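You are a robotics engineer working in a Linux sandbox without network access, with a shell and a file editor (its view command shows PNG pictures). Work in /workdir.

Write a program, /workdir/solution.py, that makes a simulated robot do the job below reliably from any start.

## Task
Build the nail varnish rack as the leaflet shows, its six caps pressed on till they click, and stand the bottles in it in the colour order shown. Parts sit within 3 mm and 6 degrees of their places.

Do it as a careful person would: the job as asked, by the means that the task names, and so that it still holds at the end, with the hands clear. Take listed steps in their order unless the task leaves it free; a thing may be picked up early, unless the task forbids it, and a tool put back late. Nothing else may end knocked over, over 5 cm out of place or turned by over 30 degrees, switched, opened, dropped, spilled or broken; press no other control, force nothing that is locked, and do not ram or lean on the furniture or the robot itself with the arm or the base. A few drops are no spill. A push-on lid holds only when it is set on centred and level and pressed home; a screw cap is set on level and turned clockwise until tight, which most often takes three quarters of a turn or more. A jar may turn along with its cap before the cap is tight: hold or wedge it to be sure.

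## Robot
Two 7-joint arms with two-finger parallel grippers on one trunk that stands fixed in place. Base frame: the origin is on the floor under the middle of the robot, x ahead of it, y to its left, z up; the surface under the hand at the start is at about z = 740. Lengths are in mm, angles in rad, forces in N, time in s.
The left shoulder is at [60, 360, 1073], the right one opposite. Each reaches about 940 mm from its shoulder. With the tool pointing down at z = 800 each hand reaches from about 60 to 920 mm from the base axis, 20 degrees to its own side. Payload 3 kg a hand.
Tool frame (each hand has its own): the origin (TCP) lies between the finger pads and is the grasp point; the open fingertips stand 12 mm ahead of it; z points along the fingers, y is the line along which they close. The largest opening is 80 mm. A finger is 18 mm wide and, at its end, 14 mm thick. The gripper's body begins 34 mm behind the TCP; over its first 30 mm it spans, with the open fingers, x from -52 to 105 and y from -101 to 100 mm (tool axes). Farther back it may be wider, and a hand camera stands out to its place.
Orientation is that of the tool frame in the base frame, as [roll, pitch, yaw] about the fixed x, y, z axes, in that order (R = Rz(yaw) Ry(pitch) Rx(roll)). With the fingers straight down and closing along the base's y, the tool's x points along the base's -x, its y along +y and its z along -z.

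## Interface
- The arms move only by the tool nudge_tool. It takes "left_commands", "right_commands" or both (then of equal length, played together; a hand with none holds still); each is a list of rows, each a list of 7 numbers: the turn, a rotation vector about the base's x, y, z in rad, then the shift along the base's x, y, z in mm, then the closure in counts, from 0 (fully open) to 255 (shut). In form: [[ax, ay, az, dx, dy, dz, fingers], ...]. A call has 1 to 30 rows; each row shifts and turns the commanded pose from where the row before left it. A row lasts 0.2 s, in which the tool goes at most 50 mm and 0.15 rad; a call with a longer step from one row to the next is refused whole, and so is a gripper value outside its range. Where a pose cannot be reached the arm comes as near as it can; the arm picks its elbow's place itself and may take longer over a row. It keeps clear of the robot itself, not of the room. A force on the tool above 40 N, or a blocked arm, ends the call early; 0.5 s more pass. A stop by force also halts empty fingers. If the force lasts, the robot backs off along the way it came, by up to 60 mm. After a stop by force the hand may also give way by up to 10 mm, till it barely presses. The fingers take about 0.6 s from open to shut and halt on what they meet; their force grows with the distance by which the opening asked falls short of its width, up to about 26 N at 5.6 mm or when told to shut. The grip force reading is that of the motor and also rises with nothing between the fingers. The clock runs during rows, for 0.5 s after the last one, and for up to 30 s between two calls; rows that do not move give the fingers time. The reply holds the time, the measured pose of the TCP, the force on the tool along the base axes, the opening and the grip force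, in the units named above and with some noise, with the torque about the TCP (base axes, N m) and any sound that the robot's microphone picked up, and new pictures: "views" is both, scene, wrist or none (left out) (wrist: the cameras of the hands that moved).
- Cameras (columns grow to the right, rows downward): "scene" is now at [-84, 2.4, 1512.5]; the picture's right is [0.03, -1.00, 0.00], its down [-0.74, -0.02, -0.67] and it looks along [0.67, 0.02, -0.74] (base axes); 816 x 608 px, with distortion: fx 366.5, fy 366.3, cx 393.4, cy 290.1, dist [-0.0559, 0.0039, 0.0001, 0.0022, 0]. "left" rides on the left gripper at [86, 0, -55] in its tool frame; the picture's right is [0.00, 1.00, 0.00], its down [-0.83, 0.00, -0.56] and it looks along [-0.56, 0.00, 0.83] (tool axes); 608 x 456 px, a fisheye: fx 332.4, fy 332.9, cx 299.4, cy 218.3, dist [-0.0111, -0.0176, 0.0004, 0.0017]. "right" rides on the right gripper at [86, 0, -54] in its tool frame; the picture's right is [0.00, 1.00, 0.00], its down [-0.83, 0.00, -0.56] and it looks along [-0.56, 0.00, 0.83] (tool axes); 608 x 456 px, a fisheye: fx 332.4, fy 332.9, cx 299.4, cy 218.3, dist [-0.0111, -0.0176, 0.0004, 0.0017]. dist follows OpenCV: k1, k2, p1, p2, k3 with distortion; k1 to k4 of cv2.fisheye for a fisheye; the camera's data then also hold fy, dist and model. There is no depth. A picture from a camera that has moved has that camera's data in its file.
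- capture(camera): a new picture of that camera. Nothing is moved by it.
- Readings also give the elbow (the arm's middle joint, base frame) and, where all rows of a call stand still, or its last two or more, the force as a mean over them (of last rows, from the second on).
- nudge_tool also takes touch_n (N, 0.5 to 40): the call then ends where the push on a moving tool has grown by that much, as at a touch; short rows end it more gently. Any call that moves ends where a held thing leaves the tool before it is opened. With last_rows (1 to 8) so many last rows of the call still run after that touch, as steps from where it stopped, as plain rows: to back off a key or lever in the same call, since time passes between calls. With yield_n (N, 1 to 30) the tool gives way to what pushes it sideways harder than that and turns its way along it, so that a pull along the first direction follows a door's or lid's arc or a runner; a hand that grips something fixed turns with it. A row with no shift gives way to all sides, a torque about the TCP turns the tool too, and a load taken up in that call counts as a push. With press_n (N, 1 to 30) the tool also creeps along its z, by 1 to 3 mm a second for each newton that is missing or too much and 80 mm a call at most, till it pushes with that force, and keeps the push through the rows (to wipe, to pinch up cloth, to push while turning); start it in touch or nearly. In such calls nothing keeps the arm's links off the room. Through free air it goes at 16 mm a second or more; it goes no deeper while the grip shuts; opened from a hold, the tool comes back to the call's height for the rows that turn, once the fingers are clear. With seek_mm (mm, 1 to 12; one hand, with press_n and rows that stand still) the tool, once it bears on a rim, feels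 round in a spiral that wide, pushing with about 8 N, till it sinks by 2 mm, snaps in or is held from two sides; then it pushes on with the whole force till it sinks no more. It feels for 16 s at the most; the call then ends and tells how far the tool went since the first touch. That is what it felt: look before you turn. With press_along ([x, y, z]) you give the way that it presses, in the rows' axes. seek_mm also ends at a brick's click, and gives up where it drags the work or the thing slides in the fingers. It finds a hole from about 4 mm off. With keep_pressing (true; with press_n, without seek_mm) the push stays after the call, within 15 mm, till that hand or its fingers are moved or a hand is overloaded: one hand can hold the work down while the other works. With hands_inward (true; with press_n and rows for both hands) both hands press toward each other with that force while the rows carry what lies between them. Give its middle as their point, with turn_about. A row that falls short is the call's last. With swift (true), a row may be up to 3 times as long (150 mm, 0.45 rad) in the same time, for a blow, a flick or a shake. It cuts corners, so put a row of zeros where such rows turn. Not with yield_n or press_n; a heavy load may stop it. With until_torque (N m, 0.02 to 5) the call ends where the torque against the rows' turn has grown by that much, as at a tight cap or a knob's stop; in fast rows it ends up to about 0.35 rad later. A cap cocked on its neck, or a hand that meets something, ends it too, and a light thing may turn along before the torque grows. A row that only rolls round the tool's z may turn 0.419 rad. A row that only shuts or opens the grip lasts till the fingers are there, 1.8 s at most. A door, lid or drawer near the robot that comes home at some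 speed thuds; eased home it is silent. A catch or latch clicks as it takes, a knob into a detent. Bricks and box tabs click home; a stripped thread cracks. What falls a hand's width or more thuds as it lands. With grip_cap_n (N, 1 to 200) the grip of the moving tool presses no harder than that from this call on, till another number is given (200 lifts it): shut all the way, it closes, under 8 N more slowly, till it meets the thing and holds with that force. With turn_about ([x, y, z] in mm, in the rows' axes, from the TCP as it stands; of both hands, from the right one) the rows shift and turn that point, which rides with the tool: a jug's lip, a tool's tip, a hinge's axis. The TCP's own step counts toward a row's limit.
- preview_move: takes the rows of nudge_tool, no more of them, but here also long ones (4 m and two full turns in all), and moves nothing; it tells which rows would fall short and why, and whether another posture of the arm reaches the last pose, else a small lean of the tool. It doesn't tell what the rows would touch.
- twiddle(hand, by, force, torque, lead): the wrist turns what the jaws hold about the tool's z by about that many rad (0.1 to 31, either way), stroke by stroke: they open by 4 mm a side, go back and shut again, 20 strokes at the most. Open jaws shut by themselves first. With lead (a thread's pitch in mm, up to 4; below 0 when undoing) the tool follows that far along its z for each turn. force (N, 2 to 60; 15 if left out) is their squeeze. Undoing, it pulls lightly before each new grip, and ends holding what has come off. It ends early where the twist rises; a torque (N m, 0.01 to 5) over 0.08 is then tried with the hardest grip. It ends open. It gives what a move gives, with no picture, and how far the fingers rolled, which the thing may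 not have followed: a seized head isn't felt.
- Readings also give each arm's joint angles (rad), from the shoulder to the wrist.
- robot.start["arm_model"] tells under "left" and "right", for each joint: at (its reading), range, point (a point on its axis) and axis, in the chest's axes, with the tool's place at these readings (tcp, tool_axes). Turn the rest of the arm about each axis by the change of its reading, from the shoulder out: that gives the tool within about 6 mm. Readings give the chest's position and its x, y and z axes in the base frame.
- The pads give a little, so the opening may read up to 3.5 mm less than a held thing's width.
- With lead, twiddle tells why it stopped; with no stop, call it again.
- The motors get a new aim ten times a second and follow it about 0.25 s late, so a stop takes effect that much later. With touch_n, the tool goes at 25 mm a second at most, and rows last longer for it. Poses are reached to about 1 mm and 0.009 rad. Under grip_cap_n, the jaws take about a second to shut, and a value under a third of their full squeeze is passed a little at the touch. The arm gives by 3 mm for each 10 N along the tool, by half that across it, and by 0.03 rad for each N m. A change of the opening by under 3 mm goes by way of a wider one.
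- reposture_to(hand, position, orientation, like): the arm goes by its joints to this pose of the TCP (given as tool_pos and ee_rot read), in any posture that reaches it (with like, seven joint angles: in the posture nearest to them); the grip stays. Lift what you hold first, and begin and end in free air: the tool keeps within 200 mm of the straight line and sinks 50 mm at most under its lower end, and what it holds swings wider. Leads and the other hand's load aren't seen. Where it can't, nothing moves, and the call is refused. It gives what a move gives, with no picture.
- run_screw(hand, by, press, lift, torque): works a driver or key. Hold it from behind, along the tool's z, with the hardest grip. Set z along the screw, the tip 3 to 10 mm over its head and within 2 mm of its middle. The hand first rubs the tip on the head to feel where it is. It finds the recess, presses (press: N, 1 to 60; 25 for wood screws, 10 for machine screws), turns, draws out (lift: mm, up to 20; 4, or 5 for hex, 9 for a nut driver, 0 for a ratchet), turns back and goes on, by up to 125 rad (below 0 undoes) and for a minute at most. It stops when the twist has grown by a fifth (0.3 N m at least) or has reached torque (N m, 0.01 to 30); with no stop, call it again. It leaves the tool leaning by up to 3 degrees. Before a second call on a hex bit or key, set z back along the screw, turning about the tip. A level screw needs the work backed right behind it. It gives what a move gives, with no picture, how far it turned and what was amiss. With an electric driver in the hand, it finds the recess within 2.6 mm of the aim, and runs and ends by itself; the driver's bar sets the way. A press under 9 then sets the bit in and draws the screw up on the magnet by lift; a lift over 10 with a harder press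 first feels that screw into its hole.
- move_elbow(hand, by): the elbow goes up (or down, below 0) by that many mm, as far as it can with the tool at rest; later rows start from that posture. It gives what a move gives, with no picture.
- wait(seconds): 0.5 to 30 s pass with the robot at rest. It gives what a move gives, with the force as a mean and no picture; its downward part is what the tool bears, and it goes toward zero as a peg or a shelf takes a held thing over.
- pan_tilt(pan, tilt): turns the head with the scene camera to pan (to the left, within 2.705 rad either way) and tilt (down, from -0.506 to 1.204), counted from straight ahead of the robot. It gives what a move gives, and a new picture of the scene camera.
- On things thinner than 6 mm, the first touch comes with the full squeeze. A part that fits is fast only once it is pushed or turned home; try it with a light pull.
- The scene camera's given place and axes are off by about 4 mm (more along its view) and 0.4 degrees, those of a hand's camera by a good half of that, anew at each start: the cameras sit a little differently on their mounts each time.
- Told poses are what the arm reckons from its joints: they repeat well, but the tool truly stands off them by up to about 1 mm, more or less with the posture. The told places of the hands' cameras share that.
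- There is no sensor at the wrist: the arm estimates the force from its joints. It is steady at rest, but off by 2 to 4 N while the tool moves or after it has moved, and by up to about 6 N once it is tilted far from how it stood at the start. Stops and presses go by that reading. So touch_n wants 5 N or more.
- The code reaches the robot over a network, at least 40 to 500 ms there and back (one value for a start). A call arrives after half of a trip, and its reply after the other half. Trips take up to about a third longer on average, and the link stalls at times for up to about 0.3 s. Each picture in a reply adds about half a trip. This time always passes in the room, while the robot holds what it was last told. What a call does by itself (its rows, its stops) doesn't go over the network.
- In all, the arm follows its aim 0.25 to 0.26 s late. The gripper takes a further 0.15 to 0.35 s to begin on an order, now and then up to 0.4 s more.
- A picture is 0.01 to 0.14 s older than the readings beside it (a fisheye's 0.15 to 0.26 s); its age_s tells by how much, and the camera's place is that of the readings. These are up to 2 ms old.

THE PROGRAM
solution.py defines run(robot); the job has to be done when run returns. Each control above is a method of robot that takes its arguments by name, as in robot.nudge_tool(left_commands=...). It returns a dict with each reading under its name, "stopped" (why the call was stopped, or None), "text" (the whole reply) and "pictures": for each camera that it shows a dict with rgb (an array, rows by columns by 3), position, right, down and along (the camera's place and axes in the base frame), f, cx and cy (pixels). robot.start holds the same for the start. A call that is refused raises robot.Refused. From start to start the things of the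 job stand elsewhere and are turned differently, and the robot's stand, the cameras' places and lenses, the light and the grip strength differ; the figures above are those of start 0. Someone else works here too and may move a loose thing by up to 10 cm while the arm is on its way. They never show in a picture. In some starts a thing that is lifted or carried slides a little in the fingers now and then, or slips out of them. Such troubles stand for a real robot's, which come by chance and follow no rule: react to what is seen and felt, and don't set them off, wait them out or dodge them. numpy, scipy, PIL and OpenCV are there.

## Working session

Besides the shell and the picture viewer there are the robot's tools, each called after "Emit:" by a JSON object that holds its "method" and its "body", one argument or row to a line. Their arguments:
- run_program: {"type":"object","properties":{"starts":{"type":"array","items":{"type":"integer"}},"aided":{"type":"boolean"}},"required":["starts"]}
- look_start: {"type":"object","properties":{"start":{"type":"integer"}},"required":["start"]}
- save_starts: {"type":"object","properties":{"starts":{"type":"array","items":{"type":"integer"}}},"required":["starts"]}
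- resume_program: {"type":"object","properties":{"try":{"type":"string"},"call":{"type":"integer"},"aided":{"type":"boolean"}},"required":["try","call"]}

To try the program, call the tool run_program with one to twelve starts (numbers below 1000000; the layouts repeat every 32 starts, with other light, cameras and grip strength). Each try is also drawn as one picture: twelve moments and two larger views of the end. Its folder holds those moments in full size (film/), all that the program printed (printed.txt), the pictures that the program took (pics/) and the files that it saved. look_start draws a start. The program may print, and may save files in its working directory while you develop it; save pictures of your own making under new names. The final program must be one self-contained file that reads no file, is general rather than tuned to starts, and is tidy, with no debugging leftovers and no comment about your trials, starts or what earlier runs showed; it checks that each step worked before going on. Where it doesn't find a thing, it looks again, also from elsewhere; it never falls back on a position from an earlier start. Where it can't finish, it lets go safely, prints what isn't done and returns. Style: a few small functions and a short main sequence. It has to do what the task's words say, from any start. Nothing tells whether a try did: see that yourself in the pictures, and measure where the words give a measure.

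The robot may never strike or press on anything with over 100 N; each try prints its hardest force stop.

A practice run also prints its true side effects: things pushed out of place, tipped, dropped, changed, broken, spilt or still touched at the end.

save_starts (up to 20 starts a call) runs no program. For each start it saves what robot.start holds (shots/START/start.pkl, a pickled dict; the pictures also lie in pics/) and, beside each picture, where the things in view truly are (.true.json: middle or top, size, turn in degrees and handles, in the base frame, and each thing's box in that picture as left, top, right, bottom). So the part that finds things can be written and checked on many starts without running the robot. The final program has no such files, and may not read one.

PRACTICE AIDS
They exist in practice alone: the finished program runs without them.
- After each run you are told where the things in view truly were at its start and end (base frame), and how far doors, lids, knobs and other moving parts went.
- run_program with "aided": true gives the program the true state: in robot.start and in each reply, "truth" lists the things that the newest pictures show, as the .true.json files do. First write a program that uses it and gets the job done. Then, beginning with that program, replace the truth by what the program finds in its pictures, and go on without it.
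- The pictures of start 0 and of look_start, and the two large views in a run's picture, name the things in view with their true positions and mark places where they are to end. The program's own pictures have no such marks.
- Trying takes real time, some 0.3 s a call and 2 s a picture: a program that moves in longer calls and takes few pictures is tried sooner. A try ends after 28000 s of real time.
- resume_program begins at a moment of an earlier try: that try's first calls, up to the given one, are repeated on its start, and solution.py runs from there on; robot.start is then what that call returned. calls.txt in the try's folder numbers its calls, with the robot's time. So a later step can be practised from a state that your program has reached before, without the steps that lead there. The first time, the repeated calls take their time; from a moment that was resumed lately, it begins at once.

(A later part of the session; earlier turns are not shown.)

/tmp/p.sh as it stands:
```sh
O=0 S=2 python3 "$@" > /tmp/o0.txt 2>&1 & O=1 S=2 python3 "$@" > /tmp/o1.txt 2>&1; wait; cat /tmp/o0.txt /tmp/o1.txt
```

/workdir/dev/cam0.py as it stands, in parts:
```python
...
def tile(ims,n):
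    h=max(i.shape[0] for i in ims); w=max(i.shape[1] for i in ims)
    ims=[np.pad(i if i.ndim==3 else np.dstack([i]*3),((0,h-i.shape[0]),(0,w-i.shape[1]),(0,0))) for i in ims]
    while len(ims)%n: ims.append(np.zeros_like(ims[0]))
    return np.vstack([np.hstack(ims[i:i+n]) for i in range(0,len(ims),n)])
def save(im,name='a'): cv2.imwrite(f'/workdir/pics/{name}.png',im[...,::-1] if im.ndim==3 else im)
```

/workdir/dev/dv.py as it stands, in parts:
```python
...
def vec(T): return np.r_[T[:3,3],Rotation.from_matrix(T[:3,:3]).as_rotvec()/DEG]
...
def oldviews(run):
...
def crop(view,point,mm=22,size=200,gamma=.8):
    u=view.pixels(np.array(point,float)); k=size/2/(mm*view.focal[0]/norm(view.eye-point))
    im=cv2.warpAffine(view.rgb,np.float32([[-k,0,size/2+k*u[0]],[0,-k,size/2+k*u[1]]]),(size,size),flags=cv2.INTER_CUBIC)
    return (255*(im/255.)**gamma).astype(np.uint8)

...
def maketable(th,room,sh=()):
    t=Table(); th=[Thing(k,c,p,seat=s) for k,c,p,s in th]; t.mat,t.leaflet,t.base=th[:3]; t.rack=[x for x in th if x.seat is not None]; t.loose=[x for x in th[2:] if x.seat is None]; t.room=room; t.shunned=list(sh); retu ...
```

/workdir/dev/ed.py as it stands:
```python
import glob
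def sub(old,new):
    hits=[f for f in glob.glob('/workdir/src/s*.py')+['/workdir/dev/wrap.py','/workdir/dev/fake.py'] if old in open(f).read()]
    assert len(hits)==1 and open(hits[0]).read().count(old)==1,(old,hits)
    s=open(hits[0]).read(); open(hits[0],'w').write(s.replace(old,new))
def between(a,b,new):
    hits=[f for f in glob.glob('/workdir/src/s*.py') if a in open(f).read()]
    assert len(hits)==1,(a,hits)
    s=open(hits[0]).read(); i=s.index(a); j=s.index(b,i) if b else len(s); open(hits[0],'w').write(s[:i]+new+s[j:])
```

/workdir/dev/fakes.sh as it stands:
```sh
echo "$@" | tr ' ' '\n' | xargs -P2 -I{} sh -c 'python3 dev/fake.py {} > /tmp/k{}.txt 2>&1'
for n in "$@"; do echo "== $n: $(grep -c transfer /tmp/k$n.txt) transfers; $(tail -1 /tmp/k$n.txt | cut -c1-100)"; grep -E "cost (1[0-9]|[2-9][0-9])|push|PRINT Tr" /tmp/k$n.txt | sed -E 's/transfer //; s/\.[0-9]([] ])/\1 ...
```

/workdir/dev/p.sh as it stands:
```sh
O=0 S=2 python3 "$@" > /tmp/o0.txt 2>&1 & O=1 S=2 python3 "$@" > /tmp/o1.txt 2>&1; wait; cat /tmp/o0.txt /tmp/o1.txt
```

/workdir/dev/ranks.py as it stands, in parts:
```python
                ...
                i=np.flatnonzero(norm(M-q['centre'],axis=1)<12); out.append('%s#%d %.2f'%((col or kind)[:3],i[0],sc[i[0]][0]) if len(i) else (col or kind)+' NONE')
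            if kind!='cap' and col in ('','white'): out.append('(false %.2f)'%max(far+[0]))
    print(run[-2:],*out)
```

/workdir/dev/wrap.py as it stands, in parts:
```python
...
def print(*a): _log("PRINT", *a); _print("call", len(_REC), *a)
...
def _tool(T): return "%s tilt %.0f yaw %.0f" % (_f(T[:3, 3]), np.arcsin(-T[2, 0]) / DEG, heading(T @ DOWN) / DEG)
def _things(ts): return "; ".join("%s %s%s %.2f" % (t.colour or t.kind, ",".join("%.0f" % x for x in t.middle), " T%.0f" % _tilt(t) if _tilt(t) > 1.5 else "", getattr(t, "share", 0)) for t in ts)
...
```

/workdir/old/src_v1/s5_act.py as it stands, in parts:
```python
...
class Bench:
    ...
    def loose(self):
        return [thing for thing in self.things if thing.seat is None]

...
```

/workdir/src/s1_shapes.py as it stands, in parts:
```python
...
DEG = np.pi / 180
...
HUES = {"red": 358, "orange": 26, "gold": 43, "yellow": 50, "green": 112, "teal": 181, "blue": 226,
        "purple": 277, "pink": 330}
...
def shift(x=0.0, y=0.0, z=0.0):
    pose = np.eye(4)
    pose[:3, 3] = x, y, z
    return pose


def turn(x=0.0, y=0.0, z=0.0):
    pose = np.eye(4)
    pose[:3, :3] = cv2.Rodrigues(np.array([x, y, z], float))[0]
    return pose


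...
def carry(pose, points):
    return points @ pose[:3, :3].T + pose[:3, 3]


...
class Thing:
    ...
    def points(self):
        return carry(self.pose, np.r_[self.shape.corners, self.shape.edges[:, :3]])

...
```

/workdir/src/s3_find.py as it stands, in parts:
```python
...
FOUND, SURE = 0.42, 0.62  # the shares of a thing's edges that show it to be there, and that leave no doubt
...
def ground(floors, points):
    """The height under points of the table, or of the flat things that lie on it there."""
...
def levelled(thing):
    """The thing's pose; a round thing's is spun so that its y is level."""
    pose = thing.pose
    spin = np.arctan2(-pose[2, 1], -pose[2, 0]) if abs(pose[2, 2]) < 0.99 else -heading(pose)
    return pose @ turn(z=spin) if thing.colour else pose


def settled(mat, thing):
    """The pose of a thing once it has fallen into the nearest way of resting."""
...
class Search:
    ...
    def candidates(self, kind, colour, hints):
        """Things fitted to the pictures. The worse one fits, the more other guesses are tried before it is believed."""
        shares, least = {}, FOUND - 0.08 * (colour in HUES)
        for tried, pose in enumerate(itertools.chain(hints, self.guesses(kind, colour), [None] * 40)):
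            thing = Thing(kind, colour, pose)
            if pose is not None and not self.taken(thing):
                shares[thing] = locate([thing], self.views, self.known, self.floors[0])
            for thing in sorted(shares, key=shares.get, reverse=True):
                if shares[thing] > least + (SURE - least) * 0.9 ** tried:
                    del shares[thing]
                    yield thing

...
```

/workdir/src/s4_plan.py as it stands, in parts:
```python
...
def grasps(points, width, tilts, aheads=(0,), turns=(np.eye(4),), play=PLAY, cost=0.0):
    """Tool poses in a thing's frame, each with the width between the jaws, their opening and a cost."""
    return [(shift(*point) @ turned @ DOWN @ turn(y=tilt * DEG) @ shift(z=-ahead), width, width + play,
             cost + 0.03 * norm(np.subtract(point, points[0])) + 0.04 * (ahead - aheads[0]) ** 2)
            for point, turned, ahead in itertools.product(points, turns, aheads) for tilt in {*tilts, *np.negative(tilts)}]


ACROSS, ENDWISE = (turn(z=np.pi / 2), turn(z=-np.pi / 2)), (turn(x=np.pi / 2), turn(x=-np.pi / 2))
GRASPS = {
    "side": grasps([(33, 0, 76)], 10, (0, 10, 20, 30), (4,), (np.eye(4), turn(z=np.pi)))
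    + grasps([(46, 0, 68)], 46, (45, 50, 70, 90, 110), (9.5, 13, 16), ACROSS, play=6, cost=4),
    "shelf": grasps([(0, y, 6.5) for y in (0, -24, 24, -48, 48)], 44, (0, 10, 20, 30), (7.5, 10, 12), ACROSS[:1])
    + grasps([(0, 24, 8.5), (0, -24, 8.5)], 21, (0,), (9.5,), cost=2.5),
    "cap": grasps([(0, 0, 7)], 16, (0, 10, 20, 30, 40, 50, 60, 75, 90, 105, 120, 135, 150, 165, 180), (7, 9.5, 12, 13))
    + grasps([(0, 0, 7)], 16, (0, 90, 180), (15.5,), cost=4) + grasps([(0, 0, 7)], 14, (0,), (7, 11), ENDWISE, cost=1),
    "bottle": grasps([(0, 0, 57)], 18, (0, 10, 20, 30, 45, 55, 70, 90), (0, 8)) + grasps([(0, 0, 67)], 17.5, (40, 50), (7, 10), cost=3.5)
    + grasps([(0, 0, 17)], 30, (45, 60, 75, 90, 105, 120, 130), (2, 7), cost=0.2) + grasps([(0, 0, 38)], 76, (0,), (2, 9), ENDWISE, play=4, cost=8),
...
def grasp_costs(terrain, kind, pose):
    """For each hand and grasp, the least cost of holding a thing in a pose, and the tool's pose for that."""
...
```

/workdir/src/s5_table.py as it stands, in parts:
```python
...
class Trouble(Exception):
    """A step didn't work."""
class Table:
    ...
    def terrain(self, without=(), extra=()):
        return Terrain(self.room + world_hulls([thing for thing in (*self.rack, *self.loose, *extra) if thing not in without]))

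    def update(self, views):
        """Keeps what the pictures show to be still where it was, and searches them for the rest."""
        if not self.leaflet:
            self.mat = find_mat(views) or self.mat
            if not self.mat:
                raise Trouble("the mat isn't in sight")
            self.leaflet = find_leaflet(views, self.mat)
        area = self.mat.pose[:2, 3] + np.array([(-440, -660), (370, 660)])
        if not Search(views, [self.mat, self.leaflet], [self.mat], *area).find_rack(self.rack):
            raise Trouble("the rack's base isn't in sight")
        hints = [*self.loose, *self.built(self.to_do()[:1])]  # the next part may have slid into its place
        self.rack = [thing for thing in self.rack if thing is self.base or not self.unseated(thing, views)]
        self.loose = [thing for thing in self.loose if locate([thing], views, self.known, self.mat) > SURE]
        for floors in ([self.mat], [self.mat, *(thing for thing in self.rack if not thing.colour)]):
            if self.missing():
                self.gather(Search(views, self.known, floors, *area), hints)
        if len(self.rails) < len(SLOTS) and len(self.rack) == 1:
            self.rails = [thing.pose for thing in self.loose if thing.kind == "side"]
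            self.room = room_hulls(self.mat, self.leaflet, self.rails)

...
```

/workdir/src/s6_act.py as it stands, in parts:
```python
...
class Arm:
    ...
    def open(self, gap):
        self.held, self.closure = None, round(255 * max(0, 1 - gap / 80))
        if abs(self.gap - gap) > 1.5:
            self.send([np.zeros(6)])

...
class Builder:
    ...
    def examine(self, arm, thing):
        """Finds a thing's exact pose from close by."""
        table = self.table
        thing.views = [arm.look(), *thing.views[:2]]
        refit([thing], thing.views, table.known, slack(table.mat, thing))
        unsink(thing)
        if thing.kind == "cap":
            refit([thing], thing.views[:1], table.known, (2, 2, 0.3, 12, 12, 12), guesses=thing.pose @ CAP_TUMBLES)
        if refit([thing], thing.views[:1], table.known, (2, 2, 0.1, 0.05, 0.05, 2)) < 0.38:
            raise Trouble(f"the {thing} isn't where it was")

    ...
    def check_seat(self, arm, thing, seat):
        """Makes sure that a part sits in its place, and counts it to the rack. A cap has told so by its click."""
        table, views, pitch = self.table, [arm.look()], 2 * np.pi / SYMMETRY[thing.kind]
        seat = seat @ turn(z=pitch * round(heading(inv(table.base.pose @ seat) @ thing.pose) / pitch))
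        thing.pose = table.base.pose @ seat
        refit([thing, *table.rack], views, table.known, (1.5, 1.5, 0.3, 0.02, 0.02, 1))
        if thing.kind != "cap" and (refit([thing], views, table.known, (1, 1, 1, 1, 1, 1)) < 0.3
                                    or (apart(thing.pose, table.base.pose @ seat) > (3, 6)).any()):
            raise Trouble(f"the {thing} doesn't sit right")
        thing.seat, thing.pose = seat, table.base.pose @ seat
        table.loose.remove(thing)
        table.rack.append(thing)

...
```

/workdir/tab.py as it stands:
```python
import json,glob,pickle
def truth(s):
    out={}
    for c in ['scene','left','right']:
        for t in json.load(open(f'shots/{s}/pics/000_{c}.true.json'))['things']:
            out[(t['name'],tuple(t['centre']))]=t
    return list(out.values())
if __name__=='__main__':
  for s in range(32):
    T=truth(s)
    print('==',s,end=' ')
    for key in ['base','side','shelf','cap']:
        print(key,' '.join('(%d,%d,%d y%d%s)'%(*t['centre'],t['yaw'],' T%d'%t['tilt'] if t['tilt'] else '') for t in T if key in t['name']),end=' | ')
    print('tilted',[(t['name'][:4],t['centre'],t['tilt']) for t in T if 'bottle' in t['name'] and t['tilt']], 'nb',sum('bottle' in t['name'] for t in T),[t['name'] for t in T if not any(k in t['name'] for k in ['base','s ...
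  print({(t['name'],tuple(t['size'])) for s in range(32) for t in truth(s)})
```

```bash
cd /workdir && cut -c1-150 /tmp/k6.txt | head -20; sed -i 's/(-440, -660), (370, 660)/(-400, -660), (370, 660)/' src/s5_table.py; sed -i 's/-440/-400/' dev/ranks.py; sed -i "s/^            if kind!='cap' and/            if kind=='cap': out.append(' '.join('%.2f'%g[0] for g in sc[:8]))\n&/" dev/ranks.py; bash dev/p.sh dev/ranks.py cap
```

```text
Trouble: there is no way to fit the gold cap.
Trouble: there is no way to fit the gold cap.
Trouble: there is no way to fit the gold cap.
Trouble: there is no way to fit the gold cap.
Trouble: there is no way to fit the gold cap.
Trouble: there is no way to fit the gold cap.
Not fitted: gold cap, red bottle, orange bottle, yellow bottle, green bottle, teal bottle, blue bottle, purple bottle, pink bottle, white bottle
real 57 cpu 56
0 transfer side right SEAT cost 4.2 w10 [720.9 -174.0 825.4] tilt 20 yaw 0 -> [639.1 119.2 833.8] tilt 20 yaw 35 308.79999999999734
33 gol#3 0.58 0.70 0.67 0.65 0.58 0.57 0.54 0.35 0.30
40 gol#0 0.71 0.71 0.63 0.62 0.61 0.59 0.53 0.35 0.34
45 gol#1 0.60 0.67 0.60 0.54 0.52 0.44 0.38 0.29 0.26
55 gol#2 0.63 0.65 0.64 0.63 0.53 0.50 0.48 0.38 0.34
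84 gol#4 0.61 0.66 0.65 0.65 0.64 0.61 0.51 0.27 0.24
64 gol#4 0.56 0.71 0.67 0.64 0.61 0.56 0.56 0.35 0.32
87 gol#2 0.61 0.66 0.65 0.61 0.56 0.54 0.47 0.34 0.27
38 gol#2 0.60 0.71 0.61 0.60 0.59 0.59 0.52 0.46 0.40
42 gol#3 0.56 0.74 0.63 0.58 0.56 0.55 0.53 0.35 0.32
50 gol#2 0.58 0.65 0.59 0.58 0.57 0.54 0.49 0.20 0.18
57 gol#5 0.51 0.70 0.66 0.61 0.60 0.56 0.51 0.27 0.23
85 gol#4 0.54 0.64 0.64 0.61 0.60 0.54 0.47 0.26 0.21
73 gol#3 0.53 0.61 0.58 0.57 0.53 0.51 0.42 0.20 0.16
88 gol#0 0.70 0.70 0.69 0.68 0.62 0.58 0.46 0.38 0.35
```

```bash
cd /workdir && cat > /tmp/e.py <<'E'
exec(open('dev/ed.py').read())
sub('''        """Things fitted to the pictures. The worse one fits, the more other guesses are tried before it is believed."""
        shares, least = {}, FOUND - 0.08 * (colour in HUES)
''','''        """Things fitted to the pictures. The worse one fits, the more other guesses are tried before it is believed.
        A cap is so small that its colour tells more than its edges."""
        shares, (least, sure) = {}, (0.35, 0.35) if kind == "cap" else (FOUND, SURE)
''')
sub('least + (SURE - least)','least + (sure - least)')
sub('''            raise Trouble(f"the {thing} isn't where it was")''','''            table.loose.remove(thing)
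            raise Trouble(f"the {thing} isn't where it was")''')
E
python3 /tmp/e.py; cat > /tmp/a.py <<'E'
exec(open('dev/dv.py').read())
t=maketable(*pickle.load(open(f'tables/6.pkl','rb'))); print(_things(t.known),vec(t.leaflet.pose))
for cap in [x for x in t.loose if x.kind=='cap']:
    c,tools=grasp_costs(t.terrain(t.loose),'cap',levelled(cap)); h,i=np.unravel_index(np.argmin(c),c.shape)
    c2,_=grasp_costs(t.terrain(t.loose),'cap',settled(t.mat,cap))
    print(cap.middle,c[h,i],_tool(tools[h,i]),np.isfinite(c).sum(),c2.min(), carry(inv(t.leaflet.pose),cap.middle))
V=oldviews('008_start38'); p=np.array([825,330,750.])
save(tile([crop(v,p,150,600) for v in (V[3],V[2])],2))
E
python3 /tmp/a.py
```

```text
mat 669,20,743 0.00; leaflet 919,344,874 T29 0.00; base 664,29,755 0.00; shelf 721,285,753 0.00; shelf 394,143,746 0.00; shelf 557,285,752 0.00; side 690,-128,797 0.00; side 689,-174,798 0.00; red 478,-41,777 0.00; orange 857,-153,777 0.00; yellow 756,-223,784 0.00; green 847,36,778 0.00; teal 710,-311,784 0.00; blue 796,-280,784 0.00; purple 794,-435,755 T90 0.00; pink 696,-485,778 0.00; white 445,-194,777 0.00; gold 696,510,747 0.00; gold 642,284,752 0.00; gold 813,377,754 T3 0.00; gold 816,454,748 0.00; gold 814,217,753 T4 0.00; gold 830,272,746 T11 0.00 [846.89 343.13 745.09  -0.19  29.25   0.62]
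[696.2  510.32 747.08] 2.6968490455666534e-05 [696.2 510.3 754.1] tilt -0 yaw 15 23 2.650364323374705e-05 [-130.84  168.87  -70.91]
[641.61 283.94 752.48] 0.000512649772763861 [641.6 283.9 759.5] tilt 0 yaw -0 24 0.000506981761426364 [-183.28  -56.89  -94.2 ]
[812.61 377.11 753.89] 0.06665982708735542 [811.7 377.0 760.8] tilt 8 yaw -0 24 1.5526955040930193e-05 [-33.88  34.36  -8.87]
[815.78 454.21 747.67] 0.10125570335396607 [814.6 454.2 754.6] tilt 10 yaw -0 22 0.22630694959542835 [-27.34 111.42 -12.29]
[814.35 216.68 753.11] 0.01632081097068438 [813.9 216.7 760.1] tilt 4 yaw 0 22 0.14026094503674197 [ -33.52 -126.08   -9.64]
[829.53 272.14 746.22] inf [830.5 271.4 753.1] tilt -11 yaw -37 0 0.9036025836858688 [-16.38 -70.79  -7.91]
```

View /workdir/pics/a.png

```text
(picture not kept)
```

```bash
cd /workdir; cat > dev/gutter.py <<'E'
exec(open('dev/dv.py').read())
t=maketable(*pickle.load(open(f'tables/6.pkl','rb'))); ter=t.terrain(t.loose); rnd=np.random.default_rng(0); t0=time.time()
for name,tilt in (('up',0),('lean',25),('lying',90),('holeup',175)):
    C=[]; bad=[]
    for i in range(50):
        yaw=rnd.uniform(-180,180) if name!='lean' else rnd.normal(0,15); x=rnd.uniform(827,839) if name!='lean' else rnd.uniform(822,830)
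        cap=Thing('cap','gold',shift(x,272,750)@turn(*rnd.normal(0,5*DEG,3))@turn(z=yaw*DEG)@turn(y=tilt*DEG)@shift(z=-7))
        cap.pose=shift(z=-(cap.points[:,2]-ground([t.mat],cap.points)).min()+rnd.uniform(-1.5,.5))@cap.pose
        c,_=grasp_costs(ter,'cap',levelled(cap)); C.append(c.min())
        if np.isinf(c.min()): bad.append((round(x),round(yaw)))
    print(name,np.median(C).round(1),len(bad),bad[:12])
print(len(GRASPS['cap']),'%.0f ms'%((time.time()-t0)*5))
E
python3 dev/gutter.py; cat > /tmp/e.py <<'E'
exec(open('dev/ed.py').read())
between('    "cap": grasps(','    "bottle": grasps','''    "cap": grasps([(0, 0, 7)], 16, (0, 10, 20, 30, 40, 50, 60, 75, 90, 105, 120, 135, 150, 165, 180), (7, 9.5, 12, 13.5))
    + grasps([(0, 0, 7)], 16, (0, 20, 75, 90, 105, 160, 180), (15.5,), cost=4) + grasps([(0, 0, 7)], 14, (0,), (7, 11, 14), ENDWISE, cost=1)
    + grasps([(0, 0, 7)], 18, (22,), (12, 15), ASKEW, play=10, cost=10),
''')
sub('GRASPS = {','ASKEW = [turn(y=np.pi / 2) @ turn(z=i * np.pi / 8) for i in range(16) if i % 4]\nGRASPS = {')
E
python3 /tmp/e.py; python3 dev/gutter.py
```

```text
up 2.2 7 [(827, 129), (838, -21), (828, 154), (839, -4), (831, -43), (830, 107), (827, -33)]
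lean 1.1 5 [(828, 17), (828, -45), (826, -29), (829, -28), (828, 22)]
lying inf 37 [(828, -44), (829, -97), (836, 59), (837, -91), (831, -113), (837, -118), (839, -36), (832, -48), (838, -15), (834, -101), (829, -9), (829, 4)]
holeup 4.5 16 [(827, -58), (828, -81), (837, -155), (830, -44), (832, 58), (837, -92), (838, 156), (830, 88), (834, -141), (836, 132), (835, 120), (827, 38)]
125 29 ms
up 2.4 2 [(828, 154), (828, 136)]
lean 1.2 5 [(828, 17), (828, -45), (826, -29), (829, -28), (828, 22)]
lying 5.7 4 [(829, -97), (839, -36), (839, -124), (827, 128)]
holeup 3.6 6 [(827, -58), (828, -81), (828, -126), (838, 156), (827, 38), (835, -86)]
183 32 ms
```

```bash
cd /workdir && wc -l src/*.py && ls runs dev
```

```text
  221 src/s1_shapes.py
  222 src/s2_vision.py
  210 src/s3_find.py
  247 src/s4_plan.py
  115 src/s5_table.py
  382 src/s6_act.py
 1397 total
dev:
ba.py
cam0.py
dv.py
ed.py
fake.py
fakes.sh
first.py
fk.py
gutter.py
lib0.py
mounts.pkl
mounts_lin.pkl
p.sh
padfit.py
pics.py
push.py
ranks.py
stats.py
swivel.py
wrap.py

runs:
002_start1
004_start0
005_start0
006_start0
007_start0
008_start33
008_start38
008_start40
008_start42
008_start45
008_start50
008_start55
008_start57
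009_start64
009_start73
009_start75
009_start84
010_start70
010_start74
010_start84
010_start87
011_start64
011_start72
011_start73
011_start84
011_start85
011_start87
011_start88
011_start93
012_start72
013_start72
```

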